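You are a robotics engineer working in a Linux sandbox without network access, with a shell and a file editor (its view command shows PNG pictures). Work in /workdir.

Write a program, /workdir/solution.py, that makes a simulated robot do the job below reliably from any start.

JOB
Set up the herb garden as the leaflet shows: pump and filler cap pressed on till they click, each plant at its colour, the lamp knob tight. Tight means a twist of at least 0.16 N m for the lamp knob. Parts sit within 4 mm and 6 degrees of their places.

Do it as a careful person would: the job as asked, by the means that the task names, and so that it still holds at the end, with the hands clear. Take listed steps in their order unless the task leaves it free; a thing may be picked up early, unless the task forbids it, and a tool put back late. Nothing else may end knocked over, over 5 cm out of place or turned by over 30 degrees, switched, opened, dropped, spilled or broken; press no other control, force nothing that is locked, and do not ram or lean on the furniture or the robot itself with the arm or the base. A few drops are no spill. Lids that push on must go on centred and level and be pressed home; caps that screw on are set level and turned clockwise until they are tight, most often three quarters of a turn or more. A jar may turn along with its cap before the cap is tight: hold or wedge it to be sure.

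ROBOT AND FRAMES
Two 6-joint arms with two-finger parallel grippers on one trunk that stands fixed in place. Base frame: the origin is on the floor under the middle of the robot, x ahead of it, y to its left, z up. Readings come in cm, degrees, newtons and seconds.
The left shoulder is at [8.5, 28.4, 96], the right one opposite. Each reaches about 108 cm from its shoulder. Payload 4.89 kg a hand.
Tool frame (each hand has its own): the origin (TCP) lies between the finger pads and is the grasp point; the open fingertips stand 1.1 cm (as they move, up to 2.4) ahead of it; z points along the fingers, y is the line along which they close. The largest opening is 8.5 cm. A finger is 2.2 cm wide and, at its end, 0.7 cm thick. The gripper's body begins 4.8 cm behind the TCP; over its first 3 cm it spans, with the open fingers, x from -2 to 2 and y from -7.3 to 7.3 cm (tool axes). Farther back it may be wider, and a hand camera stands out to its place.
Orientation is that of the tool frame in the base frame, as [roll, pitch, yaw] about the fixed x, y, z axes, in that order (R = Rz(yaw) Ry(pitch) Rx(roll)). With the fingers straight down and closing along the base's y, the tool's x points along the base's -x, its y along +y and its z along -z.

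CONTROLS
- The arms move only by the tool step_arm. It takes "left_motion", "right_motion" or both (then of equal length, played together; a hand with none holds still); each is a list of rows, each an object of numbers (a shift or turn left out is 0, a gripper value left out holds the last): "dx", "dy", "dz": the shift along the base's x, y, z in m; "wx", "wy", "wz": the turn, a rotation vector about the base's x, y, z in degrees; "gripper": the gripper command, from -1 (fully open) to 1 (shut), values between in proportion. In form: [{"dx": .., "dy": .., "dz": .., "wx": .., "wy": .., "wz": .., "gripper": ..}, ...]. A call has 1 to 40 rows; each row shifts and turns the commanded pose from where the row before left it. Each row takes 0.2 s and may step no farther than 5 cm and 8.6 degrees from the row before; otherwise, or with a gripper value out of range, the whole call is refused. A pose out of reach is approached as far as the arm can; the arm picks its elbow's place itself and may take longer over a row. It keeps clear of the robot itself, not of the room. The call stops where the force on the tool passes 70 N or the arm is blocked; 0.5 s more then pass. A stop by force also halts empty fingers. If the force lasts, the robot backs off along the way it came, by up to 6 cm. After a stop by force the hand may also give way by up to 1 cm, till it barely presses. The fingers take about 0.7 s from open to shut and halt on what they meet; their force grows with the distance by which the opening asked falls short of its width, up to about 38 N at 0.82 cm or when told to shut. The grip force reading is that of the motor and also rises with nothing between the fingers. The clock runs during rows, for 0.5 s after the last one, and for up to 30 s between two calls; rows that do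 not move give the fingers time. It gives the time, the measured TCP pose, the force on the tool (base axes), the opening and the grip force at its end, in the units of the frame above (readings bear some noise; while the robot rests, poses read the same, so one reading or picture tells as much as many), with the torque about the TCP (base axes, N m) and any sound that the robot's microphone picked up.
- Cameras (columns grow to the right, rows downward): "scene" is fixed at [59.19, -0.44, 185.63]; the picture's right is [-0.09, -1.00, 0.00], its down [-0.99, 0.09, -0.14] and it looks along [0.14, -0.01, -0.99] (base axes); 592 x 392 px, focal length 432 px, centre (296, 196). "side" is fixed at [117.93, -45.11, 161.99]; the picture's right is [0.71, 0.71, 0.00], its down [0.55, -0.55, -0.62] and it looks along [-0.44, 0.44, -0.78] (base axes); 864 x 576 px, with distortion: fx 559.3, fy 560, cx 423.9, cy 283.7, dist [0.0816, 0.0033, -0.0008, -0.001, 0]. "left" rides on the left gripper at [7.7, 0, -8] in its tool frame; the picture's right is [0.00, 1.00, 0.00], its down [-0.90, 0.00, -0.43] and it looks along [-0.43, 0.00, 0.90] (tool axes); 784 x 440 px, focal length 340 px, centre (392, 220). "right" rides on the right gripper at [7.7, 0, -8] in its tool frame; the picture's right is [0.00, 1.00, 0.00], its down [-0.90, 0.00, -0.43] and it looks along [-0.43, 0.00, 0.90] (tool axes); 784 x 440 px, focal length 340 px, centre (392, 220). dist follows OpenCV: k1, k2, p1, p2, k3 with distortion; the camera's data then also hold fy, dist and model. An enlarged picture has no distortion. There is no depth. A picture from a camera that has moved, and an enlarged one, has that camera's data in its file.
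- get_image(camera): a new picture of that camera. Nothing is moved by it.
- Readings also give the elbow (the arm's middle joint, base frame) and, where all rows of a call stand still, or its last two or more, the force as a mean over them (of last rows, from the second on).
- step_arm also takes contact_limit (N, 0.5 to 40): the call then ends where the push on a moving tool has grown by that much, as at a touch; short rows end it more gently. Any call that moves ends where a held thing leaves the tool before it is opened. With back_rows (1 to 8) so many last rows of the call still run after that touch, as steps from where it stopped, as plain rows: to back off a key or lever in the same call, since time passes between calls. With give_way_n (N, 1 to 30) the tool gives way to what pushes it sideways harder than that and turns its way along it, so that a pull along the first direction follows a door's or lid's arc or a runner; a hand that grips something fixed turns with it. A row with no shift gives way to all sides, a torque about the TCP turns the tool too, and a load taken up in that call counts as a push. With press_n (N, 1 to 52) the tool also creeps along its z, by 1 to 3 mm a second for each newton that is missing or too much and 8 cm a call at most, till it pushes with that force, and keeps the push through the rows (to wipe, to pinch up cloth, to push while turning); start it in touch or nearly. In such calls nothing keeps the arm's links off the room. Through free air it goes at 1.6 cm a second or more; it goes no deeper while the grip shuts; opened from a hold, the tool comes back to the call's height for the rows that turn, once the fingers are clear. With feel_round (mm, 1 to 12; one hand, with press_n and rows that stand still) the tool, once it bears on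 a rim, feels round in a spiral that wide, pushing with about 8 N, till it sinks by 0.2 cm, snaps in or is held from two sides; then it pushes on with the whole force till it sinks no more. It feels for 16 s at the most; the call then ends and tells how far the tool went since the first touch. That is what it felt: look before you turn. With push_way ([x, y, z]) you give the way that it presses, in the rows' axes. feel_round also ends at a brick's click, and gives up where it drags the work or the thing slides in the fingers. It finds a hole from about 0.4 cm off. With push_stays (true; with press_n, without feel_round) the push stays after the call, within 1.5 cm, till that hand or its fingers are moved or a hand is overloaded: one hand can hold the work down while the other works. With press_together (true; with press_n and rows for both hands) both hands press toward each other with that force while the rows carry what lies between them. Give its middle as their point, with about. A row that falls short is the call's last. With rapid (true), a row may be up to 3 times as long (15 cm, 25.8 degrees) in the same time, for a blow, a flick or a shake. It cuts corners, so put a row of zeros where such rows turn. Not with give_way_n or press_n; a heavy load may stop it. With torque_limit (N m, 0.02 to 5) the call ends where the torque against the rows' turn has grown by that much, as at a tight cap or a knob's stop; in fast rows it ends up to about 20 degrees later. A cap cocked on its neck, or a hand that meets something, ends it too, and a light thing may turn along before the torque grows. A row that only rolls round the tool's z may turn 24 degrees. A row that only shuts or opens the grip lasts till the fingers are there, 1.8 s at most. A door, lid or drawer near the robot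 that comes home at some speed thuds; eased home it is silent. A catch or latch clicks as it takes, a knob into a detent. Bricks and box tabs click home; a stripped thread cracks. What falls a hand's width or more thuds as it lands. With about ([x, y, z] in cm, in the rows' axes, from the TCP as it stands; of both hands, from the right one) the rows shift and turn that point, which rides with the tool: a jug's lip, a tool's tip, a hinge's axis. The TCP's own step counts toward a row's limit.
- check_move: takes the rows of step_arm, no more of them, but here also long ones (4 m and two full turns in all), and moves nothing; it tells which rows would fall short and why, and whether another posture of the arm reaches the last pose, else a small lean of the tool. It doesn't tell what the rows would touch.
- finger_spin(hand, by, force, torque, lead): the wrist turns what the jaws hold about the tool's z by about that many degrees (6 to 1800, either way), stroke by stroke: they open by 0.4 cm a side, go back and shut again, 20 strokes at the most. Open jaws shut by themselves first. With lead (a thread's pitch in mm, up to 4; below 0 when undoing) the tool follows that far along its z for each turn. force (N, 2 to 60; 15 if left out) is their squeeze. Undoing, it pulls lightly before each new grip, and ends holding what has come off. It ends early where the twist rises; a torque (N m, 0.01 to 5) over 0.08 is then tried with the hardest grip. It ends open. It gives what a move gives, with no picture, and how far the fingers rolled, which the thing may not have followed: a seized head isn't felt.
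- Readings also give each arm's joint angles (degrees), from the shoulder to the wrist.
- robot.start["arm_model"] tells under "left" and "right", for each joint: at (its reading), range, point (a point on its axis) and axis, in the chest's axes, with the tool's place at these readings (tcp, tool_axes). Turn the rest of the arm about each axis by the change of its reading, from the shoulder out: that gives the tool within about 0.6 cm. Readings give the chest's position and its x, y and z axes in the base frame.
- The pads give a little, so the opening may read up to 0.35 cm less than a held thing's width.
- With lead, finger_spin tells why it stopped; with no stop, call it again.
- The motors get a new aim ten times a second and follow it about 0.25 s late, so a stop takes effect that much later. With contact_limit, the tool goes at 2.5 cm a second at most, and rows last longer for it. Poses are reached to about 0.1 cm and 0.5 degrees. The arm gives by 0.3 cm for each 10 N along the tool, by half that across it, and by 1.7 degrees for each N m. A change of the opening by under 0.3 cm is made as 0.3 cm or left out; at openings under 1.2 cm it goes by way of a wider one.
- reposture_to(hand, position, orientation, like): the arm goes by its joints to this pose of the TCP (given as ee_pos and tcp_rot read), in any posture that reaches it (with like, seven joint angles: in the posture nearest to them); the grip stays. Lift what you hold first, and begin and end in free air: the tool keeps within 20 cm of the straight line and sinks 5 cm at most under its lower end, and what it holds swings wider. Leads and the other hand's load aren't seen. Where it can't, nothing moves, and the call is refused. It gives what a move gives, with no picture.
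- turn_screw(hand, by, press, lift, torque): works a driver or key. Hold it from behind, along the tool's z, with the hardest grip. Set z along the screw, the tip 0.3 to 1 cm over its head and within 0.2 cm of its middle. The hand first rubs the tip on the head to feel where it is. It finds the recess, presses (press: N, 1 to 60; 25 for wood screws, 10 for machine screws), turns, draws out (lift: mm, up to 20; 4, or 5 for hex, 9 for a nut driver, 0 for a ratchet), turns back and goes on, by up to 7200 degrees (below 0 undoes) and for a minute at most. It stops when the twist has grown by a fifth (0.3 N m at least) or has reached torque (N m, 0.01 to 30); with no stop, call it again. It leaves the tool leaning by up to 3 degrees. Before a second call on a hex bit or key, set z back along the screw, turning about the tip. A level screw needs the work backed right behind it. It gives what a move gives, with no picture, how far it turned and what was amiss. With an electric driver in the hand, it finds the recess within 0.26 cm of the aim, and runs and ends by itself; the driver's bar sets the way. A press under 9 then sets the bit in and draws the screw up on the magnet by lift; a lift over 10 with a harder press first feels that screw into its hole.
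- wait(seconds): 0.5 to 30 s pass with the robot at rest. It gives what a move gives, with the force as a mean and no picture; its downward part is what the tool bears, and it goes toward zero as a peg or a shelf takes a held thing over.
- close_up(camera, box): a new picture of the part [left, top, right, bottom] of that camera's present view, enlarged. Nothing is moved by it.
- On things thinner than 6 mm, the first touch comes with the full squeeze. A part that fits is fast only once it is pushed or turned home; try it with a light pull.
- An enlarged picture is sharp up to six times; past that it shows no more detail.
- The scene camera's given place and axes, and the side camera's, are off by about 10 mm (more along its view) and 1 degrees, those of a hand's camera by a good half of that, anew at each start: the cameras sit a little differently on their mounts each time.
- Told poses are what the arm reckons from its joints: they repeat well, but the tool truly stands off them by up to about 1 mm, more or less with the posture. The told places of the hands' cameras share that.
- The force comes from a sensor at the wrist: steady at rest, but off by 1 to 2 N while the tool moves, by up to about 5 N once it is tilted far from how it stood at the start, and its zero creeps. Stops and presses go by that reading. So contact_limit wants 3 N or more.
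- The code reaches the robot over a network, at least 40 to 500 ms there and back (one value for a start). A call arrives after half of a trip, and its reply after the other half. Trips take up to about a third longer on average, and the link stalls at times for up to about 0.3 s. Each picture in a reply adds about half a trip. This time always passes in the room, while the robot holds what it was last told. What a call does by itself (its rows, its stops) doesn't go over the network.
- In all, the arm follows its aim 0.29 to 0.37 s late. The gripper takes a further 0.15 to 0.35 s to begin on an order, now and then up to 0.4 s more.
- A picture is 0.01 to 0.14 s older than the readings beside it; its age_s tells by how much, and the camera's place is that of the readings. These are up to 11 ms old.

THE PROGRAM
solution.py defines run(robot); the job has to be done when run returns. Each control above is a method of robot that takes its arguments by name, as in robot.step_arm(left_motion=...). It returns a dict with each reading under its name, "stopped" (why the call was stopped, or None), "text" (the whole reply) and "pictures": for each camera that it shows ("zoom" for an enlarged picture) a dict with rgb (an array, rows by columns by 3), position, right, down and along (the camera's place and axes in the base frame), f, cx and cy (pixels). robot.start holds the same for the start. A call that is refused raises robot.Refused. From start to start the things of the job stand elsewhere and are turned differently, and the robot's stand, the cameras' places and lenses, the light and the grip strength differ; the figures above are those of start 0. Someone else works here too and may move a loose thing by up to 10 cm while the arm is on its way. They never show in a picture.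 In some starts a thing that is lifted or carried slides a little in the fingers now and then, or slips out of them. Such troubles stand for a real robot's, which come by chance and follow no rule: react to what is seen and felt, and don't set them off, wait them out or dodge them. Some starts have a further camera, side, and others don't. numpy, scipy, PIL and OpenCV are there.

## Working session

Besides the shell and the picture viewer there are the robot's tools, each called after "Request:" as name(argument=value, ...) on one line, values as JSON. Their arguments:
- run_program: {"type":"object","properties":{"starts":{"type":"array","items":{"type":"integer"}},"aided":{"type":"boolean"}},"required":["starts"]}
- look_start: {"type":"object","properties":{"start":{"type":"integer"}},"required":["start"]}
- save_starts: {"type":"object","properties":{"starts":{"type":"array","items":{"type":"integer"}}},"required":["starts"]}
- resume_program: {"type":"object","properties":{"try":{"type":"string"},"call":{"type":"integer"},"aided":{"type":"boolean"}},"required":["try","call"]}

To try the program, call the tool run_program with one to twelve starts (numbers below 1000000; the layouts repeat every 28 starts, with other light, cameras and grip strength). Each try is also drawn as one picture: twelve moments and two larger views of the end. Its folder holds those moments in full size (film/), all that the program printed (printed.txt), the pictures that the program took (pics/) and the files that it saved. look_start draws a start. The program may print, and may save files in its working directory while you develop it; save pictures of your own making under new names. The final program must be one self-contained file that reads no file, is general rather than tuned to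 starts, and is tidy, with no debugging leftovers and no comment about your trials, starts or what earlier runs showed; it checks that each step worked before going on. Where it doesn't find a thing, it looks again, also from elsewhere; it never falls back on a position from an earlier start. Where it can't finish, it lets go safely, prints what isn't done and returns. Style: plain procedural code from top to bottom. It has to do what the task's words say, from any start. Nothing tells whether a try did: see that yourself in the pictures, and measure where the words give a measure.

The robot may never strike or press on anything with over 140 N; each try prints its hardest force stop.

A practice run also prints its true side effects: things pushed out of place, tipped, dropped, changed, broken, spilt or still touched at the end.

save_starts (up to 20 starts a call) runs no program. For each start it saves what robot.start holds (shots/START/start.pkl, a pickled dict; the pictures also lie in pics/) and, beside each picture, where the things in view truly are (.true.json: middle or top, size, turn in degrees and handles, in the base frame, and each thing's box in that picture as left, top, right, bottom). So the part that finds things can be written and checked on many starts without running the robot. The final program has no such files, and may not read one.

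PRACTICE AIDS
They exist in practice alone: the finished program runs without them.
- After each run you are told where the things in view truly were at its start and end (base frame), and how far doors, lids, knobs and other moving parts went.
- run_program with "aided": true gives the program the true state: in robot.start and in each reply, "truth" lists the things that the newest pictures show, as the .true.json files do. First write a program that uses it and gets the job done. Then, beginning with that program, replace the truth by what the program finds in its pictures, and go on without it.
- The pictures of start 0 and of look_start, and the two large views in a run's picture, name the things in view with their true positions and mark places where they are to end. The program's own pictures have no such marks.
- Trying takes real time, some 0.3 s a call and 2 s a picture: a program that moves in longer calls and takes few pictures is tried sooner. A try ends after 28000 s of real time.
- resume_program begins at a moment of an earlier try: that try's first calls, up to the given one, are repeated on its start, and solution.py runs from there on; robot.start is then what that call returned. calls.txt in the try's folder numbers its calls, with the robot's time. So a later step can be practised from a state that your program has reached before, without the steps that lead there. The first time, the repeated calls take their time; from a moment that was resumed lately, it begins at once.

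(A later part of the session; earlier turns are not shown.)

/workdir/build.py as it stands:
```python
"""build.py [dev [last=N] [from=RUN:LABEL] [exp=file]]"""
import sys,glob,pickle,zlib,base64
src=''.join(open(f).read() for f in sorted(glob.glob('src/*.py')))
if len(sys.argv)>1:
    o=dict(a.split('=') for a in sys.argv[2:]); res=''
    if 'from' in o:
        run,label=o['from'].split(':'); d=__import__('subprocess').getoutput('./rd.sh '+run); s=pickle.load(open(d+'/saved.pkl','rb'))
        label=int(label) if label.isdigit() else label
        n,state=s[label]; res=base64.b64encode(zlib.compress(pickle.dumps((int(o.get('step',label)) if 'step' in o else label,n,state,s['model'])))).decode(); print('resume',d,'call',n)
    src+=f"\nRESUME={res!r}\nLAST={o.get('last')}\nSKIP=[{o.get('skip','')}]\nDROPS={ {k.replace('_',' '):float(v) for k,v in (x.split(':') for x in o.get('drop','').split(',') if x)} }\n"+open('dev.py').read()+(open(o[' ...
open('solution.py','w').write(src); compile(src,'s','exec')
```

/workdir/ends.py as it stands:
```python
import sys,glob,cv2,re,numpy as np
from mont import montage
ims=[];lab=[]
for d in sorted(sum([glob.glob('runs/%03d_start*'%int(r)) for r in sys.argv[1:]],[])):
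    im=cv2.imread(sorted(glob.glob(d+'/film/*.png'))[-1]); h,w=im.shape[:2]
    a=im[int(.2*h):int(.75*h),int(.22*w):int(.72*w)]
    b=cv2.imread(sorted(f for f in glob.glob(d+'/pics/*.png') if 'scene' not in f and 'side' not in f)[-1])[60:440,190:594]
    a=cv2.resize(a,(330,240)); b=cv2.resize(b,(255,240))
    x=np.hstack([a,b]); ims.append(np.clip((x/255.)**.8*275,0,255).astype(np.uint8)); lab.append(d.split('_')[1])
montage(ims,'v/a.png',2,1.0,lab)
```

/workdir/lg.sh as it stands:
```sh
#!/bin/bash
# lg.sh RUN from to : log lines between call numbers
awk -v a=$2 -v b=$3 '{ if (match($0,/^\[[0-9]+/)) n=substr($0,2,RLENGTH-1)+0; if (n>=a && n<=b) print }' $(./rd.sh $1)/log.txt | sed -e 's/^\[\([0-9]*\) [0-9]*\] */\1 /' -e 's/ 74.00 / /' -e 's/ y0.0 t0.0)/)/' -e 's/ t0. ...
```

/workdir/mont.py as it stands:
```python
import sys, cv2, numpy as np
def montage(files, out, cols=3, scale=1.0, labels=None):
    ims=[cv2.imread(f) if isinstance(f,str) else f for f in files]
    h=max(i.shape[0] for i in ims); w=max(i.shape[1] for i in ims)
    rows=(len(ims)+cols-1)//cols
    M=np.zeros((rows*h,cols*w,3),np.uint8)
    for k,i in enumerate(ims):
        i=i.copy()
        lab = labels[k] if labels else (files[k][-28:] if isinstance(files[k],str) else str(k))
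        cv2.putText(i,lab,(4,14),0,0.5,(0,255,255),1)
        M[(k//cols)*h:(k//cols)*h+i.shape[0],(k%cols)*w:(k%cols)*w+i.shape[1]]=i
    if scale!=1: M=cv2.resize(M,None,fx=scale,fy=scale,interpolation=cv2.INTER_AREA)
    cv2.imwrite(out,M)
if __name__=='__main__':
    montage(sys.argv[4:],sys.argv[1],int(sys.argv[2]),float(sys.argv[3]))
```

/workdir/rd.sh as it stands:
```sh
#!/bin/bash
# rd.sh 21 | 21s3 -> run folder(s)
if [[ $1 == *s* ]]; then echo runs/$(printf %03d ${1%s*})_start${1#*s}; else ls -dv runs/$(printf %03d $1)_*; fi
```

Request:
resume_program(try="063_start176", call=201, aided=false)

```text
start 176: the program ran to its end; ended at 598 s after 22 calls; force stops 0; side effects: none; picture: runs/065_start176/film.png
truly, at the start (base frame, cm): garden tank middle [91.3, 5.0, 78.1], turned -85.0 degrees; planting deck middle [68.1, 3.9, 75.1], turned -90.0 degrees; grow basket middle [66.5, 42.7, 76.9], turned -91.0 degrees; purple basil seedling middle [92.9, 40.1, 78.8], turned -106.0 degrees; grow basket middle [66.4, 36.5, 76.9], turned -91.0 degrees; purple basil seedling middle [83.5, 30.0, 78.8], turned -56.0 degrees; grow basket middle [66.2, 30.3, 76.9], turned -91.0 degrees; rosemary seedling middle [89.4, 28.2, 79.9], turned -6.0 degrees; grow basket middle [72.7, 42.6, 76.9], turned -91.0 degrees; rosemary seedling middle [85.2, 35.9, 79.9], turned 44.0 degrees; grow basket middle [72.6, 36.4, 76.9], turned -91.0 degrees; seed plug middle [87.0, 41.9, 77.2], turned 94.0 degrees; grow basket middle [72.4, 30.2, 76.9], turned -91.0 degrees; seed plug middle [91.2, 34.2, 77.2], turned 144.0 degrees; clear dome middle [91.1, -18.3, 75.8], turned -109.0 degrees; clear dome middle [95.8, -27.5, 75.8], turned -103.0 degrees
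truly, at the end (base frame, cm): garden tank middle [74.2, 0.3, 78.1], turned -90.0 degrees; planting deck middle [72.5, 0.3, 82.5], turned -90.0 degrees; grow basket middle [68.8, 6.0, 80.5], turned -90.0 degrees; purple basil seedling middle [76.0, 6.0, 82.8], turned -10.0 degrees; grow basket middle [68.9, -5.5, 80.5], turned -135.0 degrees; purple basil seedling middle [68.9, -5.5, 82.8], turned -47.0 degrees; grow basket middle [72.5, -11.2, 80.5], turned -45.0 degrees; rosemary seedling middle [89.4, 28.3, 79.9], turned -6.0 degrees; grow basket middle [72.5, 11.7, 80.5], turned 0.0 degrees; rosemary seedling middle [85.2, 36.0, 79.9], turned 44.0 degrees; grow basket middle [76.1, 6.0, 80.5], turned -134.0 degrees; seed plug middle [86.9, 41.9, 77.2], turned 94.0 degrees; grow basket middle [76.1, -5.5, 80.5], turned -149.0 degrees; seed plug middle [91.1, 34.3, 77.2], turned 144.0 degrees; clear dome middle [91.1, -18.3, 75.8], turned -109.0 degrees; clear dome middle [95.8, -27.5, 75.8], turned -103.0 degrees
```

```bash
cd /workdir && ./lg.sh 65s176 0 999 | grep -v " fit \| \. " | head -20; python3 build.py && cp solution.py final_v8.py && awk 'length>120' solution.py | wc -l; grep -n -B3 -A2 "the steps$" solution.py; diff final_v7.py solution.py | head -90
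```

```text
196 SEARCH basil reach 3.5 s0.28 (93.10 38.75 y85.0)
196 SEARCH basil reach 13 s0.04 (94.73 35.62 y-55.0)
198 SEARCH basil reach 3.5 s0.24 (94.10 39.25 y-45.0)
198 SEARCH basil reach 13 s0.24 (94.10 39.25 y-45.0)
200 SEARCH basil reach 3.5 s0.06 (95.85 38.50 y75.0)
200 SEARCH basil reach 13 s0.06 (95.85 38.50 y75.0)
200 GUESS 89s 1.17 plant rack 93.0 39.7 78.7 t13 | 1.15 plant rack 93.0 39.7 78.8 t11 | 1.13 plant rack 93.0 39.7 78.7 t11
200 FALLEN basil 2 True plant rack mid 93.0 39.7 78.7 tilt 13 floor 77.4
206 HOLD basil 2 93.17 40.21 81.56 y-90 l18 slack 3.7 w 2.17
209 grip 2.37 -0.08 6.68 part (76.04 5.67 84.53 y-0.6 t5.2)
211 lower: high by 0.10
214 INSTALLED basil 2 -0.19 -0.07 0.00 1.00
214 ===== basil 2 call 214 t 594.3
215 ===== end call 215 t 598.3
0
1465-    raise Trouble(f"the {name} could not be put in its place")
1466-
1467-
1468:# ---------------------------------------------------------------- the steps
1469-
1470-KNOB_TORQUE, PITCH_MM = 0.25, 1
864c864,866
<             scores = sorted(search(view, look, [pose], (0, 0), floor)[0][0] for view in views)
---
>             # A basil's plug is round, so only the leaves tell how it is turned.
>             rolls = alike(pose, 15)[:12] if kind(name) == "basil" else [pose]
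>             found = sorted((search(view, look, rolls, (0, 0), floor)[0] for view in views), key=lambda entry: entry[0])
867c869
<             yield share + np.mean(scores[1:]) + bonus - handicap, pose
---
>             yield share + np.mean([score for score, _ in found[1:]]) + bonus - handicap, found[-1][1]
886c888,891
<             yield from ((merit, carrier, pose, floor - pose[2, 3]) for merit, pose in refined(views, name, rough))
---
>             for merit, pose in refined(views, name, rough):
>                 # Where a basil stands in its hole, the leaves hide much of the plug's outline.
>                 hidden = kind(name) == "basil" and at_home and distance(pose, start) < 1.2 and not fallen(pose)
>                 yield merit + 0.2 * hidden, carrier, pose, floor - pose[2, 3]
889c894
< def find_fallen(hand, name, spot, homes):
---
> def find_fallen(name, spot, homes, least=0.95):
891c896,897
<     height = 8 if name == "post" else 3
---
>     hand, height = "left" if spot[1] > 0 else "right", 8 if name == "post" else 3
>     set_opening(hand, WIDE_OPEN)
899c905
<         if not 0.7 < merit <= 0.95:
---
>         if not 0.7 < merit <= least:
904,905c910,911
<     now["just found"] = name if merit > 0.95 else None
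<     return merit > 0.95
---
>     now["just found"] = name if merit > least else None
>     return merit > least
1402,1403c1408
<     set_opening(hand, WIDE_OPEN)
<     if find_fallen(hand, name, spot, homes):
---
>     if find_fallen(name, spot, homes):
1407c1412
<         if pose is not None and find_fallen("left" if pose[1, 3] > 0 else "right", name, middle_of(name, pose), homes):
---
>         if pose is not None and find_fallen(name, middle_of(name, pose), homes):
1409,1410c1414,1417
<     put_on(name, None, upright(spot), 0)
<     raise Trouble("it was not found again")
---
>     # It is nowhere else, so a fainter likeness near the spot is worth a try.
>     if not find_fallen(name, spot, homes, 0.8):
>         put_on(name, None, upright(spot), 0)
>         raise Trouble("it was not found again")
1430c1437
<     lost, seated = False, name not in FASTENED
---
>     lost, seated = 0, name not in FASTENED
1435c1442
<                 lost = False
---
>                 lost = 0
1454c1461
<             lost = lost or isinstance(trouble, Lost)
---
>             lost += lost > 0 or isinstance(trouble, Lost)
1455a1463,1464
>         if lost > 2:
>             break
1456a1466
> 
```

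Request:
run_program(starts=[178,179,180,181,182,183,184,185,186,187,188,189], aided=false)

```text
start 178: the program ran to its end; ended at 1085 s after 354 calls; force stops 0; side effects: none; picture: runs/066_start178/film.png
truly, at the start (base frame, cm): garden tank middle [90.0, 1.7, 78.1], turned -93.0 degrees; planting deck middle [72.0, 5.1, 75.1], turned -91.0 degrees; grow basket middle [69.9, 41.1, 76.9], turned -91.0 degrees; purple basil seedling middle [92.0, 38.6, 78.8], turned -88.0 degrees; grow basket middle [69.8, 34.9, 76.9], turned -91.0 degrees; purple basil seedling middle [86.3, 26.0, 78.8], turned -38.0 degrees; grow basket middle [69.7, 28.7, 76.9], turned -91.0 degrees; rosemary seedling middle [92.5, 26.2, 79.9], turned 12.0 degrees; grow basket middle [76.1, 41.0, 76.9], turned -91.0 degrees; rosemary seedling middle [86.0, 32.2, 79.9], turned 62.0 degrees; grow basket middle [76.0, 34.8, 76.9], turned -91.0 degrees; seed plug middle [85.8, 38.4, 77.2], turned 112.0 degrees; grow basket middle [75.9, 28.6, 76.9], turned -91.0 degrees; seed plug middle [92.2, 32.4, 77.2], turned 162.0 degrees; clear dome middle [99.7, -17.9, 75.8], turned -78.0 degrees; clear dome middle [100.3, -25.8, 75.8], turned -69.0 degrees
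truly, at the end (base frame, cm): garden tank middle [73.4, 1.0, 78.1], turned -90.0 degrees; planting deck middle [71.7, 0.9, 82.5], turned -90.0 degrees; grow basket middle [68.1, 6.6, 80.5], turned -89.0 degrees; purple basil seedling middle [75.3, 6.7, 82.8], turned -5.0 degrees; grow basket middle [68.1, -5.0, 80.5], turned -136.0 degrees; purple basil seedling middle [68.1, -5.0, 82.8], turned -42.0 degrees; grow basket middle [71.8, -10.7, 80.5], turned -45.0 degrees; rosemary seedling middle [75.4, -4.9, 83.9], turned 14.0 degrees; grow basket middle [71.6, 12.3, 80.5], turned 163.0 degrees; rosemary seedling middle [68.0, 6.5, 83.9], turned 61.0 degrees; grow basket middle [75.2, 6.7, 80.5], turned -135.0 degrees; seed plug middle [71.7, -10.7, 81.2], turned 110.0 degrees; grow basket middle [75.4, -4.9, 80.5], turned -150.0 degrees; seed plug middle [71.6, 12.3, 81.2], turned 160.0 degrees; clear dome middle [71.8, -10.7, 83.8], turned -91.0 degrees; clear dome middle [71.6, 12.4, 83.8], turned -128.0 degrees
The herb garden is set up.

start 179: the program ran to its end; ended at 1128 s after 374 calls; force stops 0; side effects: none; picture: runs/066_start179/film.png
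truly, at the start (base frame, cm): garden tank middle [87.8, 1.8, 78.1], turned -88.0 degrees; planting deck middle [68.5, 2.2, 75.1], turned -91.0 degrees; grow basket middle [74.3, 40.8, 76.9], turned -113.0 degrees; purple basil seedling middle [96.4, 41.8, 78.8], turned -70.0 degrees; grow basket middle [72.0, 35.1, 76.9], turned -113.0 degrees; purple basil seedling middle [94.9, 28.1, 78.8], turned -20.0 degrees; grow basket middle [69.6, 29.3, 76.9], turned -113.0 degrees; rosemary seedling middle [100.7, 30.2, 79.9], turned 30.0 degrees; grow basket middle [80.1, 38.4, 76.9], turned -113.0 degrees; rosemary seedling middle [92.8, 33.9, 79.9], turned 80.0 degrees; grow basket middle [77.7, 32.7, 76.9], turned -113.0 degrees; seed plug middle [90.6, 39.7, 77.2], turned 130.0 degrees; grow basket middle [75.3, 27.0, 76.9], turned -113.0 degrees; seed plug middle [98.6, 36.0, 77.2], turned -180.0 degrees; clear dome middle [93.4, -17.8, 75.8], turned -96.0 degrees; clear dome middle [90.7, -24.9, 75.8], turned -112.0 degrees
truly, at the end (base frame, cm): garden tank middle [71.7, 2.7, 78.1], turned -89.0 degrees; planting deck middle [69.9, 2.6, 82.5], turned -89.0 degrees; grow basket middle [66.2, 8.4, 80.5], turned -120.0 degrees; purple basil seedling middle [73.6, 8.5, 82.8], turned -2.0 degrees; grow basket middle [66.5, -3.2, 80.5], turned -135.0 degrees; purple basil seedling middle [66.4, -3.2, 82.8], turned -26.0 degrees; grow basket middle [70.1, -8.9, 80.5], turned -49.0 degrees; rosemary seedling middle [73.5, -3.2, 83.9], turned 41.0 degrees; grow basket middle [69.7, 14.1, 80.5], turned -29.0 degrees; rosemary seedling middle [66.1, 8.5, 83.9], turned 91.0 degrees; grow basket middle [73.5, 8.5, 80.5], turned -137.0 degrees; seed plug middle [70.1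, -9.0, 81.2], turned 126.0 degrees; grow basket middle [73.6, -3.1, 80.5], turned -148.0 degrees; seed plug middle [69.8, 14.2, 81.2], turned 175.0 degrees; clear dome middle [70.1, -9.0, 83.8], turned -110.0 degrees; clear dome middle [69.7, 14.1, 83.8], turned -111.0 degrees
lamp: the fingers did not close on the lamp
The herb garden is set up.

start 180: the program ran to its end; ended at 1131 s after 358 calls; force stops 0; side effects: none; picture: runs/066_start180/film.png
truly, at the start (base frame, cm): garden tank middle [91.9, 3.5, 78.1], turned -94.0 degrees; planting deck middle [70.5, 6.7, 75.1], turned -93.0 degrees; grow basket middle [70.5, 45.2, 76.9], turned -81.0 degrees; purple basil seedling middle [93.9, 44.0, 78.8], turned -77.0 degrees; grow basket middle [71.5, 39.1, 76.9], turned -81.0 degrees; purple basil seedling middle [90.7, 30.5, 78.8], turned -27.0 degrees; grow basket middle [72.5, 32.9, 76.9], turned -81.0 degrees; rosemary seedling middle [96.7, 31.9, 79.9], turned 23.0 degrees; grow basket middle [76.6, 46.2, 76.9], turned -81.0 degrees; rosemary seedling middle [89.3, 36.5, 79.9], turned 73.0 degrees; grow basket middle [77.6, 40.0, 76.9], turned -81.0 degrees; seed plug middle [87.9, 42.6, 77.2], turned 123.0 degrees; grow basket middle [78.6, 33.9, 76.9], turned -81.0 degrees; seed plug middle [95.3, 37.9, 77.2], turned 173.0 degrees; clear dome middle [97.2, -18.8, 75.8], turned -72.0 degrees; clear dome middle [92.2, -26.2, 75.8], turned -90.0 degrees
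truly, at the end (base frame, cm): garden tank middle [73.2, 2.2, 78.1], turned -91.0 degrees; planting deck middle [71.5, 2.3, 82.5], turned -91.0 degrees; grow basket middle [67.9, 8.1, 80.5], turned -75.0 degrees; purple basil seedling middle [75.0, 8.1, 82.8], turned -7.0 degrees; grow basket middle [67.8, -3.3, 80.5], turned -46.0 degrees; purple basil seedling middle [67.7, -3.3, 82.8], turned -28.0 degrees; grow basket middle [71.3, -9.2, 80.5], turned -135.0 degrees; rosemary seedling middle [74.9, -3.5, 83.9], turned 25.0 degrees; grow basket middle [71.6, 13.9, 80.5], turned -166.0 degrees; rosemary seedling middle [67.9, 8.1, 83.9], turned 89.0 degrees; grow basket middle [75.1, 8.1, 80.5], turned -45.0 degrees; seed plug middle [71.3, -9.2, 81.2], turned 136.0 degrees; grow basket middle [75.0, -3.5, 80.5], turned -32.0 degrees; seed plug middle [71.6, 13.9, 81.2], turned 165.0 degrees; clear dome middle [71.7, 13.9, 83.8], turned -76.0 degrees; clear dome middle [71.3, -9.2, 83.8], turned -45.0 degrees
The herb garden is set up.

start 181: the program ran to its end; ended at 1307 s after 398 calls; force stops 0; side effects: none; picture: runs/066_start181/film.png
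truly, at the start (base frame, cm): garden tank middle [90.9, 3.5, 78.1], turned -90.0 degrees; planting deck middle [68.5, 5.2, 75.1], turned -90.0 degrees; grow basket middle [70.3, 40.5, 76.9], turned -100.0 degrees; purple basil seedling middle [92.6, 40.6, 78.8], turned -79.0 degrees; grow basket middle [69.2, 34.4, 76.9], turned -100.0 degrees; purple basil seedling middle [88.8, 27.3, 78.8], turned -29.0 degrees; grow basket middle [68.1, 28.3, 76.9], turned -100.0 degrees; rosemary seedling middle [94.9, 28.4, 79.9], turned 21.0 degrees; grow basket middle [76.4, 39.4, 76.9], turned -100.0 degrees; rosemary seedling middle [87.7, 33.4, 79.9], turned 71.0 degrees; grow basket middle [75.3, 33.3, 76.9], turned -100.0 degrees; seed plug middle [86.6, 39.5, 77.2], turned 121.0 degrees; grow basket middle [74.2, 27.2, 76.9], turned -100.0 degrees; seed plug middle [93.8, 34.5, 77.2], turned 171.0 degrees; clear dome middle [93.5, -17.0, 75.8], turned -118.0 degrees; clear dome middle [94.3, -28.2, 75.8], turned -72.0 degrees
truly, at the end (base frame, cm): garden tank middle [72.3, 3.4, 78.1], turned -90.0 degrees; planting deck middle [70.6, 3.4, 82.5], turned -90.0 degrees; grow basket middle [67.1, 9.1, 80.5], turned -106.0 degrees; purple basil seedling middle [74.2, 9.3, 82.8], turned -1.0 degrees; grow basket middle [67.1, -2.5, 80.5], turned -144.0 degrees; purple basil seedling middle [67.1, -2.5, 82.8], turned -29.0 degrees; grow basket middle [70.7, -8.1, 80.5], turned -58.0 degrees; rosemary seedling middle [74.2, -2.4, 83.9], turned 41.0 degrees; grow basket middle [70.7, 14.8, 80.5], turned -16.0 degrees; rosemary seedling middle [67.1, 9.1, 83.9], turned 90.0 degrees; grow basket middle [74.3, 9.2, 80.5], turned -134.0 degrees; seed plug middle [70.7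, -8.2, 81.2], turned 138.0 degrees; grow basket middle [74.3, -2.5, 80.5], turned -149.0 degrees; seed plug middle [70.7, 14.8, 81.2], turned 168.0 degrees; clear dome middle [70.7, -8.2, 83.8], turned -118.0 degrees; clear dome middle [70.6, 14.8, 83.8], turned -72.0 degrees
deck: the fingers did not close on the deck
post: it did not go in
post: it did not go in
The herb garden is set up.

start 182: the program ran to its end; ended at 1064 s after 358 calls; force stops 0; side effects: none; picture: runs/066_start182/film.png
truly, at the start (base frame, cm): garden tank middle [87.7, 5.5, 78.1], turned -89.0 degrees; planting deck middle [68.7, 5.8, 75.1], turned -90.0 degrees; grow basket middle [69.8, 39.4, 76.9], turned -92.0 degrees; purple basil seedling middle [96.4, 41.1, 78.8], turned -117.0 degrees; grow basket middle [69.6, 33.2, 76.9], turned -92.0 degrees; purple basil seedling middle [85.2, 32.9, 78.8], turned -67.0 degrees; grow basket middle [69.3, 27.0, 76.9], turned -92.0 degrees; rosemary seedling middle [90.7, 30.1, 79.9], turned -17.0 degrees; grow basket middle [76.0, 39.2, 76.9], turned -92.0 degrees; rosemary seedling middle [88.0, 38.5, 79.9], turned 33.0 degrees; grow basket middle [75.8, 33.0, 76.9], turned -92.0 degrees; seed plug middle [90.9, 44.0, 77.2], turned 83.0 degrees; grow basket middle [75.5, 26.8, 76.9], turned -92.0 degrees; seed plug middle [93.6, 35.6, 77.2], turned 133.0 degrees; clear dome middle [102.6, -18.0, 75.8], turned -87.0 degrees; clear dome middle [93.7, -20.5, 75.8], turned -82.0 degrees
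truly, at the end (base frame, cm): garden tank middle [71.8, 3.4, 78.1], turned -91.0 degrees; planting deck middle [70.1, 3.5, 82.5], turned -91.0 degrees; grow basket middle [66.6, 9.4, 80.5], turned -91.0 degrees; purple basil seedling middle [73.9, 9.2, 82.8], turned 176.0 degrees; grow basket middle [66.5, -2.2, 80.5], turned -135.0 degrees; purple basil seedling middle [66.6, -2.2, 82.8], turned -49.0 degrees; grow basket middle [69.9, -7.9, 80.5], turned -47.0 degrees; rosemary seedling middle [73.5, -2.4, 83.9], turned -21.0 degrees; grow basket middle [70.4, 15.1, 80.5], turned 0.0 degrees; rosemary seedling middle [66.6, 9.4, 83.9], turned 29.0 degrees; grow basket middle [74.0, 9.2, 80.5], turned -138.0 degrees; seed plug middle [69.9, -7.9, 81.2], turned 78.0 degrees; grow basket middle [73.5, -2.4, 80.5], turned -149.0 degrees; seed plug middle [70.4, 15.1, 81.2], turned 128.0 degrees; clear dome middle [69.8, -7.9, 83.8], turned -14.0 degrees; clear dome middle [70.4, 15.0, 83.8], turned -83.0 degrees
The herb garden is set up.

start 183: the program ran to its end; ended at 1132 s after 355 calls; force stops 0; side effects: none; picture: runs/066_start183/film.png
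truly, at the start (base frame, cm): garden tank middle [91.8, 2.2, 78.1], turned -93.0 degrees; planting deck middle [71.4, 8.4, 75.1], turned -102.0 degrees; grow basket middle [71.9, 42.4, 76.9], turned -89.0 degrees; purple basil seedling middle [94.9, 42.0, 78.8], turned -97.0 degrees; grow basket middle [72.0, 36.2, 76.9], turned -89.0 degrees; purple basil seedling middle [87.3, 30.4, 78.8], turned -47.0 degrees; grow basket middle [72.1, 30.0, 76.9], turned -89.0 degrees; rosemary seedling middle [93.5, 29.7, 79.9], turned 3.0 degrees; grow basket middle [78.1, 42.5, 76.9], turned -89.0 degrees; rosemary seedling middle [88.1, 36.6, 79.9], turned 53.0 degrees; grow basket middle [78.2, 36.3, 76.9], turned -89.0 degrees; seed plug middle [88.8, 42.7, 77.2], turned 103.0 degrees; grow basket middle [78.3, 30.1, 76.9], turned -89.0 degrees; seed plug middle [94.2, 35.9, 77.2], turned 153.0 degrees; clear dome middle [101.6, -18.0, 75.8], turned -123.0 degrees; clear dome middle [91.7, -25.3, 75.8], turned -116.0 degrees
truly, at the end (base frame, cm): garden tank middle [70.9, 5.4, 78.1], turned -90.0 degrees; planting deck middle [69.1, 5.5, 82.5], turned -90.0 degrees; grow basket middle [65.5, 11.3, 80.5], turned -89.0 degrees; purple basil seedling middle [72.7, 11.2, 82.8], turned -11.0 degrees; grow basket middle [65.6, -0.3, 80.5], turned -45.0 degrees; purple basil seedling middle [65.6, -0.4, 82.8], turned -49.0 degrees; grow basket middle [69.2, -6.1, 80.5], turned -134.0 degrees; rosemary seedling middle [72.7, -0.2, 83.9], turned 11.0 degrees; grow basket middle [69.1, 16.9, 80.5], turned 0.0 degrees; rosemary seedling middle [65.4, 11.3, 83.9], turned 60.0 degrees; grow basket middle [72.8, 11.3, 80.5], turned -47.0 degrees; seed plug middle [69.2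, -6.1, 81.2], turned 110.0 degrees; grow basket middle [72.8, -0.3, 80.5], turned -31.0 degrees; seed plug middle [69.1, 17.0, 81.2], turned 161.0 degrees; clear dome middle [69.1, 16.9, 83.8], turned 177.0 degrees; clear dome middle [69.2, -6.1, 83.8], turned -116.0 degrees
The herb garden is set up.

start 184: the program ran to its end; ended at 1165 s after 363 calls; force stops 0; side effects: none; picture: runs/066_start184/film.png
truly, at the start (base frame, cm): garden tank middle [91.6, 5.8, 78.1], turned -93.0 degrees; planting deck middle [69.9, 0.3, 75.1], turned -93.0 degrees; grow basket middle [71.1, 43.1, 76.9], turned -84.0 degrees; purple basil seedling middle [96.1, 43.3, 78.8], turned -97.0 degrees; grow basket middle [71.7, 36.9, 76.9], turned -84.0 degrees; purple basil seedling middle [88.5, 31.7, 78.8], turned -47.0 degrees; grow basket middle [72.4, 30.8, 76.9], turned -84.0 degrees; rosemary seedling middle [94.7, 31.0, 79.9], turned 3.0 degrees; grow basket middle [77.2, 43.8, 76.9], turned -84.0 degrees; rosemary seedling middle [89.2, 37.9, 79.9], turned 53.0 degrees; grow basket middle [77.9, 37.6, 76.9], turned -84.0 degrees; seed plug middle [89.9, 44.0, 77.2], turned 103.0 degrees; grow basket middle [78.6, 31.5, 76.9], turned -84.0 degrees; seed plug middle [95.4, 37.2, 77.2], turned 153.0 degrees; clear dome middle [92.5, -14.4, 75.8], turned -86.0 degrees; clear dome middle [101.1, -20.0, 75.8], turned -93.0 degrees
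truly, at the end (base frame, cm): garden tank middle [74.9, -0.5, 78.1], turned -90.0 degrees; planting deck middle [73.2, -0.6, 82.5], turned -90.0 degrees; grow basket middle [69.7, 5.2, 80.5], turned -82.0 degrees; purple basil seedling middle [76.9, 5.1, 82.8], turned -12.0 degrees; grow basket middle [69.6, -6.5, 80.5], turned -36.0 degrees; purple basil seedling middle [69.6, -6.4, 82.8], turned -48.0 degrees; grow basket middle [73.2, -12.1, 80.5], turned -135.0 degrees; rosemary seedling middle [76.8, -6.4, 83.9], turned 10.0 degrees; grow basket middle [73.3, 11.0, 80.5], turned 0.0 degrees; rosemary seedling middle [69.6, 5.2, 83.9], turned 60.0 degrees; grow basket middle [77.0, 5.2, 80.5], turned -47.0 degrees; seed plug middle [73.2, -12.2, 81.2], turned 110.0 degrees; grow basket middle [76.8, -6.4, 80.5], turned -31.0 degrees; seed plug middle [73.3, 11.0, 81.2], turned 145.0 degrees; clear dome middle [73.3, 11.0, 83.8], turned -87.0 degrees; clear dome middle [73.1, -12.1, 83.8], turned -109.0 degrees
cap: the fingers did not close on the cap
The herb garden is set up.

start 185: the program ran to its end; ended at 1030 s after 364 calls; force stops 0; side effects: none; picture: runs/066_start185/film.png
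truly, at the start (base frame, cm): garden tank middle [88.2, 5.2, 78.1], turned -89.0 degrees; planting deck middle [70.2, 4.3, 75.1], turned -93.0 degrees; grow basket middle [65.8, 39.7, 76.9], turned -84.0 degrees; purple basil seedling middle [92.8, 41.5, 78.8], turned -70.0 degrees; grow basket middle [66.4, 33.5, 76.9], turned -84.0 degrees; purple basil seedling middle [91.2, 27.7, 78.8], turned -20.0 degrees; grow basket middle [67.0, 27.3, 76.9], turned -84.0 degrees; rosemary seedling middle [97.0, 29.8, 79.9], turned 30.0 degrees; grow basket middle [72.0, 40.3, 76.9], turned -84.0 degrees; rosemary seedling middle [89.0, 33.5, 79.9], turned 80.0 degrees; grow basket middle [72.6, 34.1, 76.9], turned -84.0 degrees; seed plug middle [86.9, 39.4, 77.2], turned 130.0 degrees; grow basket middle [73.2, 27.9, 76.9], turned -84.0 degrees; seed plug middle [94.9, 35.7, 77.2], turned -180.0 degrees; clear dome middle [91.2, -18.5, 75.8], turned -68.0 degrees; clear dome middle [102.6, -15.2, 75.8], turned -100.0 degrees
truly, at the end (base frame, cm): garden tank middle [70.4, 5.3, 78.1], turned -91.0 degrees; planting deck middle [68.7, 5.3, 82.5], turned -91.0 degrees; grow basket middle [65.2, 11.1, 80.5], turned -91.0 degrees; purple basil seedling middle [72.3, 11.0, 82.8], turned -5.0 degrees; grow basket middle [65.0, -0.5, 80.5], turned -40.0 degrees; purple basil seedling middle [65.0, -0.6, 82.8], turned -27.0 degrees; grow basket middle [68.6, -6.2, 80.5], turned -135.0 degrees; rosemary seedling middle [72.2, -0.5, 83.9], turned 39.0 degrees; grow basket middle [68.8, 16.9, 80.5], turned -1.0 degrees; rosemary seedling middle [65.1, 11.1, 83.9], turned 90.0 degrees; grow basket middle [72.3, 11.1, 80.5], turned -46.0 degrees; seed plug middle [68.6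, -6.3, 81.2], turned 125.0 degrees; grow basket middle [72.3, -0.5, 80.5], turned -31.0 degrees; seed plug middle [68.8, 16.8, 81.2], turned 174.0 degrees; clear dome middle [68.9, 16.9, 83.8], turned -69.0 degrees; clear dome middle [68.6, -6.2, 83.8], turned -116.0 degrees
The herb garden is set up.

start 186: the program ran to its end; ended at 1030 s after 352 calls; force stops 0; side effects: none; picture: runs/066_start186/film.png
truly, at the start (base frame, cm): garden tank middle [88.6, 2.6, 78.1], turned -92.0 degrees; planting deck middle [70.1, 7.4, 75.1], turned -89.0 degrees; grow basket middle [73.0, 45.6, 76.9], turned -96.0 degrees; purple basil seedling middle [97.4, 39.9, 78.8], turned -97.0 degrees; grow basket middle [72.4, 39.5, 76.9], turned -96.0 degrees; purple basil seedling middle [89.6, 28.3, 78.8], turned -47.0 degrees; grow basket middle [71.7, 33.3, 76.9], turned -96.0 degrees; rosemary seedling middle [95.8, 27.6, 79.9], turned 3.0 degrees; grow basket middle [79.2, 45.0, 76.9], turned -96.0 degrees; rosemary seedling middle [90.4, 34.5, 79.9], turned 53.0 degrees; grow basket middle [78.5, 38.8, 76.9], turned -96.0 degrees; seed plug middle [91.2, 40.6, 77.2], turned 103.0 degrees; grow basket middle [77.9, 32.7, 76.9], turned -96.0 degrees; seed plug middle [96.6, 33.7, 77.2], turned 153.0 degrees; clear dome middle [98.9, -17.9, 75.8], turned -102.0 degrees; clear dome middle [93.5, -25.9, 75.8], turned -82.0 degrees
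truly, at the end (base frame, cm): garden tank middle [72.4, 2.9, 78.1], turned -91.0 degrees; planting deck middle [70.8, 2.9, 82.5], turned -91.0 degrees; grow basket middle [67.2, 8.7, 80.5], turned -91.0 degrees; purple basil seedling middle [74.5, 8.5, 82.8], turned -5.0 degrees; grow basket middle [67.2, -3.0, 80.5], turned -136.0 degrees; purple basil seedling middle [67.1, -3.0, 82.8], turned -27.0 degrees; grow basket middle [70.7, -8.6, 80.5], turned -46.0 degrees; rosemary seedling middle [74.3, -3.0, 83.9], turned 10.0 degrees; grow basket middle [71.0, 14.4, 80.5], turned -1.0 degrees; rosemary seedling middle [67.2, 8.8, 83.9], turned 59.0 degrees; grow basket middle [74.5, 8.6, 80.5], turned -145.0 degrees; seed plug middle [70.7, -8.6, 81.2], turned 109.0 degrees; grow basket middle [74.4, -3.0, 80.5], turned -150.0 degrees; seed plug middle [71.0, 14.5, 81.2], turned 159.0 degrees; clear dome middle [71.0, 14.5, 83.8], turned -104.0 degrees; clear dome middle [70.7, -8.5, 83.8], turned -82.0 degrees
The herb garden is set up.

start 187: the program ran to its end; ended at 1083 s after 352 calls; force stops 0; side effects: none; picture: runs/066_start187/film.png
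truly, at the start (base frame, cm): garden tank middle [89.6, 5.6, 78.1], turned -84.0 degrees; planting deck middle [70.5, 4.4, 75.1], turned -90.0 degrees; grow basket middle [69.8, 44.3, 76.9], turned -77.0 degrees; purple basil seedling middle [95.7, 42.4, 78.8], turned -73.0 degrees; grow basket middle [71.2, 38.2, 76.9], turned -77.0 degrees; purple basil seedling middle [93.5, 28.7, 78.8], turned -23.0 degrees; grow basket middle [72.7, 32.2, 76.9], turned -77.0 degrees; rosemary seedling middle [99.4, 30.5, 79.9], turned 27.0 degrees; grow basket middle [75.9, 45.7, 76.9], turned -77.0 degrees; rosemary seedling middle [91.7, 34.6, 79.9], turned 77.0 degrees; grow basket middle [77.3, 39.6, 76.9], turned -77.0 degrees; seed plug middle [89.8, 40.5, 77.2], turned 127.0 degrees; grow basket middle [78.7, 33.6, 76.9], turned -77.0 degrees; seed plug middle [97.6, 36.4, 77.2], turned 177.0 degrees; clear dome middle [98.3, -17.1, 75.8], turned -85.0 degrees; clear dome middle [91.9, -18.2, 75.8], turned -82.0 degrees
truly, at the end (base frame, cm): garden tank middle [73.7, 0.6, 78.1], turned -90.0 degrees; planting deck middle [72.0, 0.6, 82.5], turned -90.0 degrees; grow basket middle [68.4, 6.4, 80.5], turned -75.0 degrees; purple basil seedling middle [75.6, 6.3, 82.8], turned -2.0 degrees; grow basket middle [68.5, -5.2, 80.5], turned -46.0 degrees; purple basil seedling middle [68.4, -5.2, 82.8], turned -33.0 degrees; grow basket middle [71.9, -10.9, 80.5], turned -123.0 degrees; rosemary seedling middle [75.5, -5.3, 83.9], turned 40.0 degrees; grow basket middle [72.1, 12.1, 80.5], turned -165.0 degrees; rosemary seedling middle [68.4, 6.4, 83.9], turned 90.0 degrees; grow basket middle [75.7, 6.3, 80.5], turned -45.0 degrees; seed plug middle [71.8, -11.0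, 81.2], turned 125.0 degrees; grow basket middle [75.6, -5.3, 80.5], turned -30.0 degrees; seed plug middle [72.1, 12.1, 81.2], turned 175.0 degrees; clear dome middle [72.0, -10.9, 83.8], turned -71.0 degrees; clear dome middle [72.2, 12.1, 83.8], turned -82.0 degrees
The herb garden is set up.

start 188: the program ran to its end; ended at 1043 s after 357 calls; force stops 0; side effects: none; picture: runs/066_start188/film.png
truly, at the start (base frame, cm): garden tank middle [88.5, 4.5, 78.1], turned -92.0 degrees; planting deck middle [70.2, 4.8, 75.1], turned -94.0 degrees; grow basket middle [67.8, 43.7, 76.9], turned -75.0 degrees; purple basil seedling middle [98.3, 42.0, 78.8], turned -112.0 degrees; grow basket middle [69.4, 37.7, 76.9], turned -75.0 degrees; purple basil seedling middle [87.9, 32.8, 78.8], turned -62.0 degrees; grow basket middle [71.0, 31.7, 76.9], turned -75.0 degrees; rosemary seedling middle [93.7, 30.5, 79.9], turned -12.0 degrees; grow basket middle [73.8, 45.3, 76.9], turned -75.0 degrees; rosemary seedling middle [90.2, 38.6, 79.9], turned 38.0 degrees; grow basket middle [75.4, 39.3, 76.9], turned -75.0 degrees; seed plug middle [92.5, 44.3, 77.2], turned 88.0 degrees; grow basket middle [77.0, 33.3, 76.9], turned -75.0 degrees; seed plug middle [96.0, 36.3, 77.2], turned 138.0 degrees; clear dome middle [87.5, -15.7, 75.8], turned -67.0 degrees; clear dome middle [96.5, -19.7, 75.8], turned -73.0 degrees
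truly, at the end (base frame, cm): garden tank middle [75.0, -1.0, 78.1], turned -91.0 degrees; planting deck middle [73.3, -1.0, 82.5], turned -91.0 degrees; grow basket middle [69.7, 4.8, 80.5], turned -74.0 degrees; purple basil seedling middle [76.9, 4.7, 82.8], turned 178.0 degrees; grow basket middle [69.6, -6.8, 80.5], turned -45.0 degrees; purple basil seedling middle [69.6, -6.8, 82.8], turned -38.0 degrees; grow basket middle [73.1, -12.5, 80.5], turned -135.0 degrees; rosemary seedling middle [76.7, -6.9, 83.9], turned -21.0 degrees; grow basket middle [73.4, 10.5, 80.5], turned 15.0 degrees; rosemary seedling middle [69.7, 4.8, 83.9], turned 29.0 degrees; grow basket middle [77.0, 4.7, 80.5], turned -45.0 degrees; seed plug middle [73.1, -12.5, 81.2], turned 95.0 degrees; grow basket middle [76.8, -7.0, 80.5], turned -32.0 degrees; seed plug middle [73.4, 10.5, 81.2], turned 144.0 degrees; clear dome middle [73.4, 10.6, 83.8], turned -68.0 degrees; clear dome middle [73.0, -12.6, 83.8], turned -74.0 degrees
The herb garden is set up.

start 189: the program ran to its end; ended at 1162 s after 383 calls; force stops 0; side effects: none; picture: runs/066_start189/film.png
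truly, at the start (base frame, cm): garden tank middle [92.9, 3.2, 78.1], turned -94.0 degrees; planting deck middle [70.9, 6.8, 75.1], turned -99.0 degrees; grow basket middle [67.1, 42.4, 76.9], turned -94.0 degrees; purple basil seedling middle [93.9, 41.5, 78.8], turned -114.0 degrees; grow basket middle [66.7, 36.2, 76.9], turned -94.0 degrees; purple basil seedling middle [83.1, 32.7, 78.8], turned -64.0 degrees; grow basket middle [66.3, 30.0, 76.9], turned -94.0 degrees; rosemary seedling middle [88.8, 30.2, 79.9], turned -14.0 degrees; grow basket middle [73.3, 42.0, 76.9], turned -94.0 degrees; rosemary seedling middle [85.7, 38.4, 79.9], turned 36.0 degrees; grow basket middle [72.9, 35.8, 76.9], turned -94.0 degrees; seed plug middle [88.2, 44.0, 77.2], turned 86.0 degrees; grow basket middle [72.5, 29.6, 76.9], turned -94.0 degrees; seed plug middle [91.3, 35.8, 77.2], turned 136.0 degrees; clear dome middle [91.8, -18.0, 75.8], turned -81.0 degrees; clear dome middle [94.7, -30.2, 75.8], turned -75.0 degrees
truly, at the end (base frame, cm): garden tank middle [70.1, 6.2, 78.1], turned -90.0 degrees; planting deck middle [68.4, 6.2, 82.5], turned -90.0 degrees; grow basket middle [64.8, 12.0, 80.5], turned -90.0 degrees; purple basil seedling middle [71.9, 12.1, 82.8], turned -179.0 degrees; grow basket middle [64.9, 0.3, 80.5], turned -136.0 degrees; purple basil seedling middle [64.8, 0.3, 82.8], turned -49.0 degrees; grow basket middle [68.5, -5.2, 80.5], turned -54.0 degrees; rosemary seedling middle [72.0, 0.4, 83.9], turned -19.0 degrees; grow basket middle [68.4, 17.8, 80.5], turned -180.0 degrees; rosemary seedling middle [64.8, 12.0, 83.9], turned 30.0 degrees; grow basket middle [72.0, 12.1, 80.5], turned -135.0 degrees; seed plug middle [68.4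, -5.3, 81.2], turned 81.0 degrees; grow basket middle [72.0, 0.4, 80.5], turned -149.0 degrees; seed plug middle [68.3, 17.7, 81.2], turned 131.0 degrees; clear dome middle [68.5, -5.2, 83.8], turned -80.0 degrees; clear dome middle [68.4, 17.8, 83.8], turned -68.0 degrees
deck: it slipped out of the fingers
dome 2: the fingers did not close on the dome 2
The herb garden is set up.
```

```bash
cd /workdir; python3 ends.py 066; cd runs/066_start181/pics; ls | grep png | tail -26 | tr '\n' ' '; cd ..; awk '$1>300' calls.txt | tr '\n' ';' | sed 's/ s step_arm//g; s/ s get_image/ IMG/g'
```

```text
342_right.png 347_right.png 349_right.png 352_right.png 354_right.png 361_right.png 367_right.png 369_right.png 376_right.png 378_right.png 386_right.png 388_right.png 394_right.png 399_right.png 402_right.png 404_right.png 411_right.png 416_right.png 419_right.png 425_right.png 433_right.png 436_right.png 440_right.png 443_right.png 446_right.png 449_right.png 301 844.0;302 844.4 IMG;303 849.3;304 849.6 IMG;305 851.8;306 855.9;307 856.3 IMG;308 860.8;309 861.2 IMG;310 863.4;311 868.2;312 870.1;313 872.3;314 877.3;315 877.6 IMG;316 883.1;317 888.8;318 906.5;319 907.7;320 909.4;321 909.7 IMG;322 914.9;323 915.2 IMG;324 920.4;325 926.1;326 943.8;327 945.0;328 946.6;329 946.9 IMG;330 955.0;331 955.3 IMG;332 959.6;333 967.9;334 969.5;335 972.2;336 973.6;337 977.8;338 978.1 IMG;339 982.7;340 983.0 IMG;341 985.2;342 990.0;343 992.6;344 994.8;345 999.9;346 1000.3 IMG;347 1004.8;348 1013.5;349 1015.1;350 1017.7;351 1018.0 IMG;352 1020.4;353 1023.1;354 1023.4 IMG;355 1027.4;356 1027.7 IMG;357 1030.6;358 1035.5;359 1038.1;360 1039.5;361 1046.2;362 1046.5 IMG;363 1048.5;364 1055.8;365 1057.4;366 1060.4;367 1060.7 IMG;368 1062.7;369 1067.0;370 1067.3 IMG;371 1069.5;372 1074.4;373 1076.1;374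 1077.5;375 1082.5;376 1082.8 IMG;377 1085.3;378 1089.3;379 1092.3;380 1093.6;381 1149.4 s finger_spin;382 1149.8 IMG;383 1151.6;384 1206.5 s finger_spin;385 1206.8 IMG;386 1208.7;387 1263.0 s finger_spin;388 1263.3 IMG;389 1265.4;390 1281.9 s finger_spin;391 1282.2 IMG;392 1284.1;393 1297.8 s finger_spin;394 1298.1 IMG;395 1299.6;396 1302.3;397 1302.6 IMG;398 1306.6;
```

View /workdir/v/a.png

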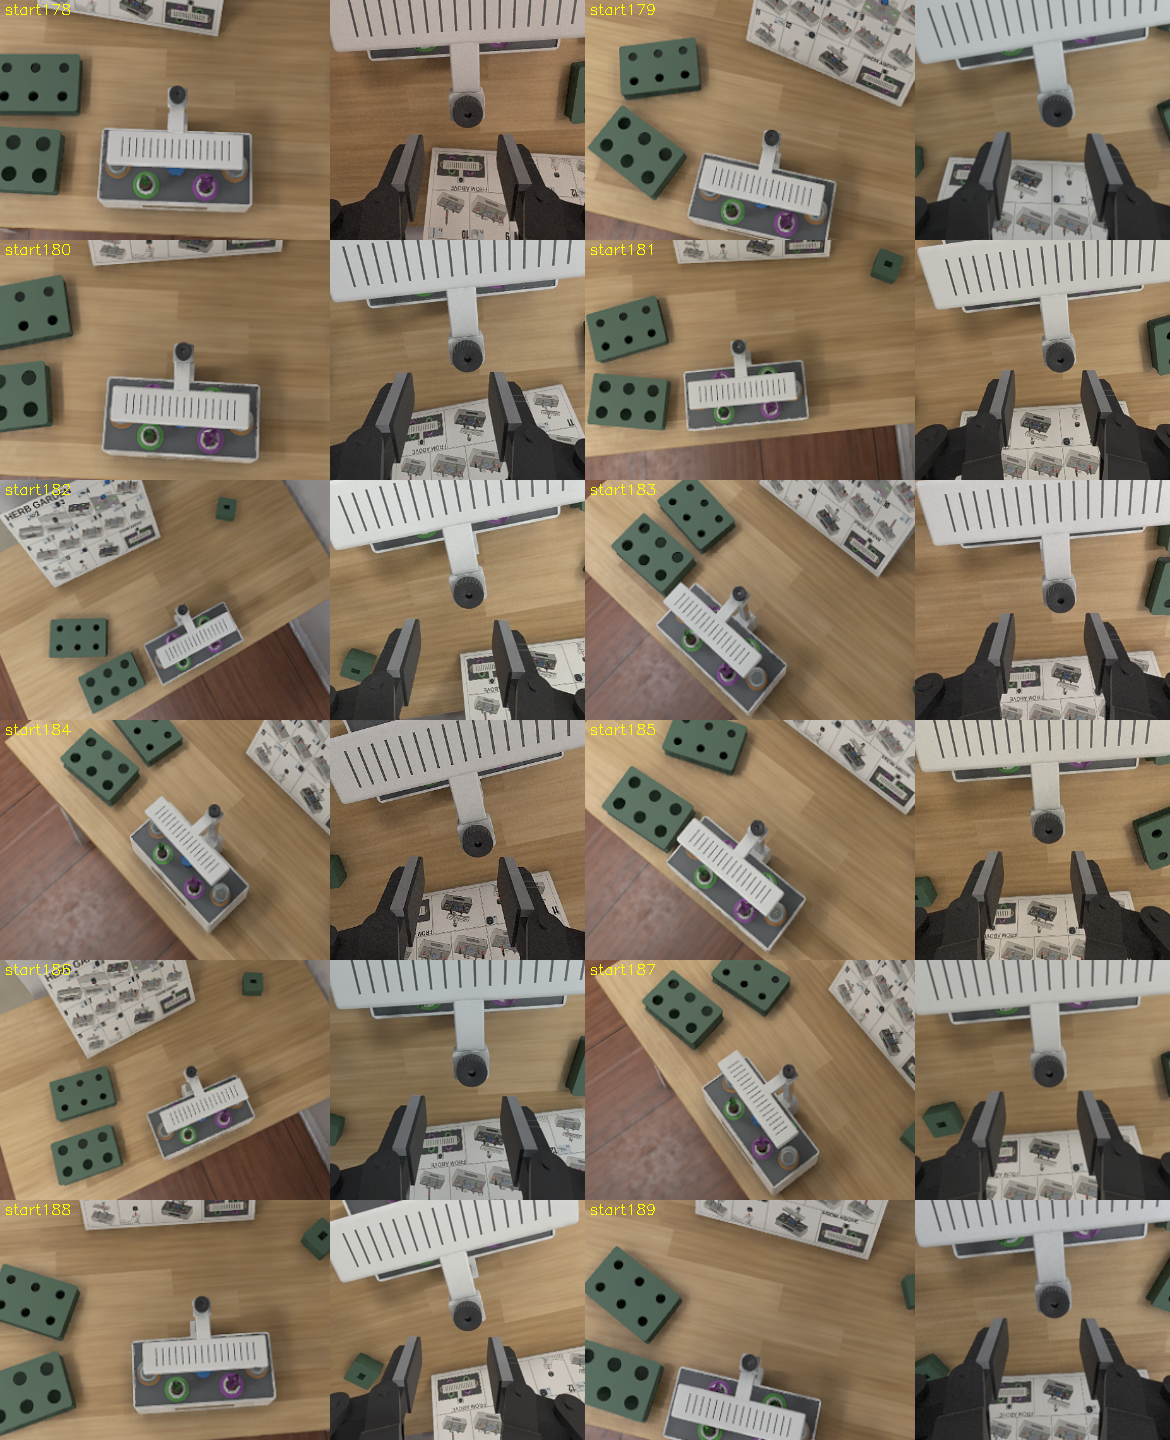

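```bash
cd /workdir/runs/066_start181/pics && python3 /workdir/mont.py /workdir/v/b.png 3 0.65 354_right.png 361_right.png 367_right.png 369_right.png 378_right.png 386_right.png 388_right.png 394_right.png 399_right.png
```

```text
(no output)
```

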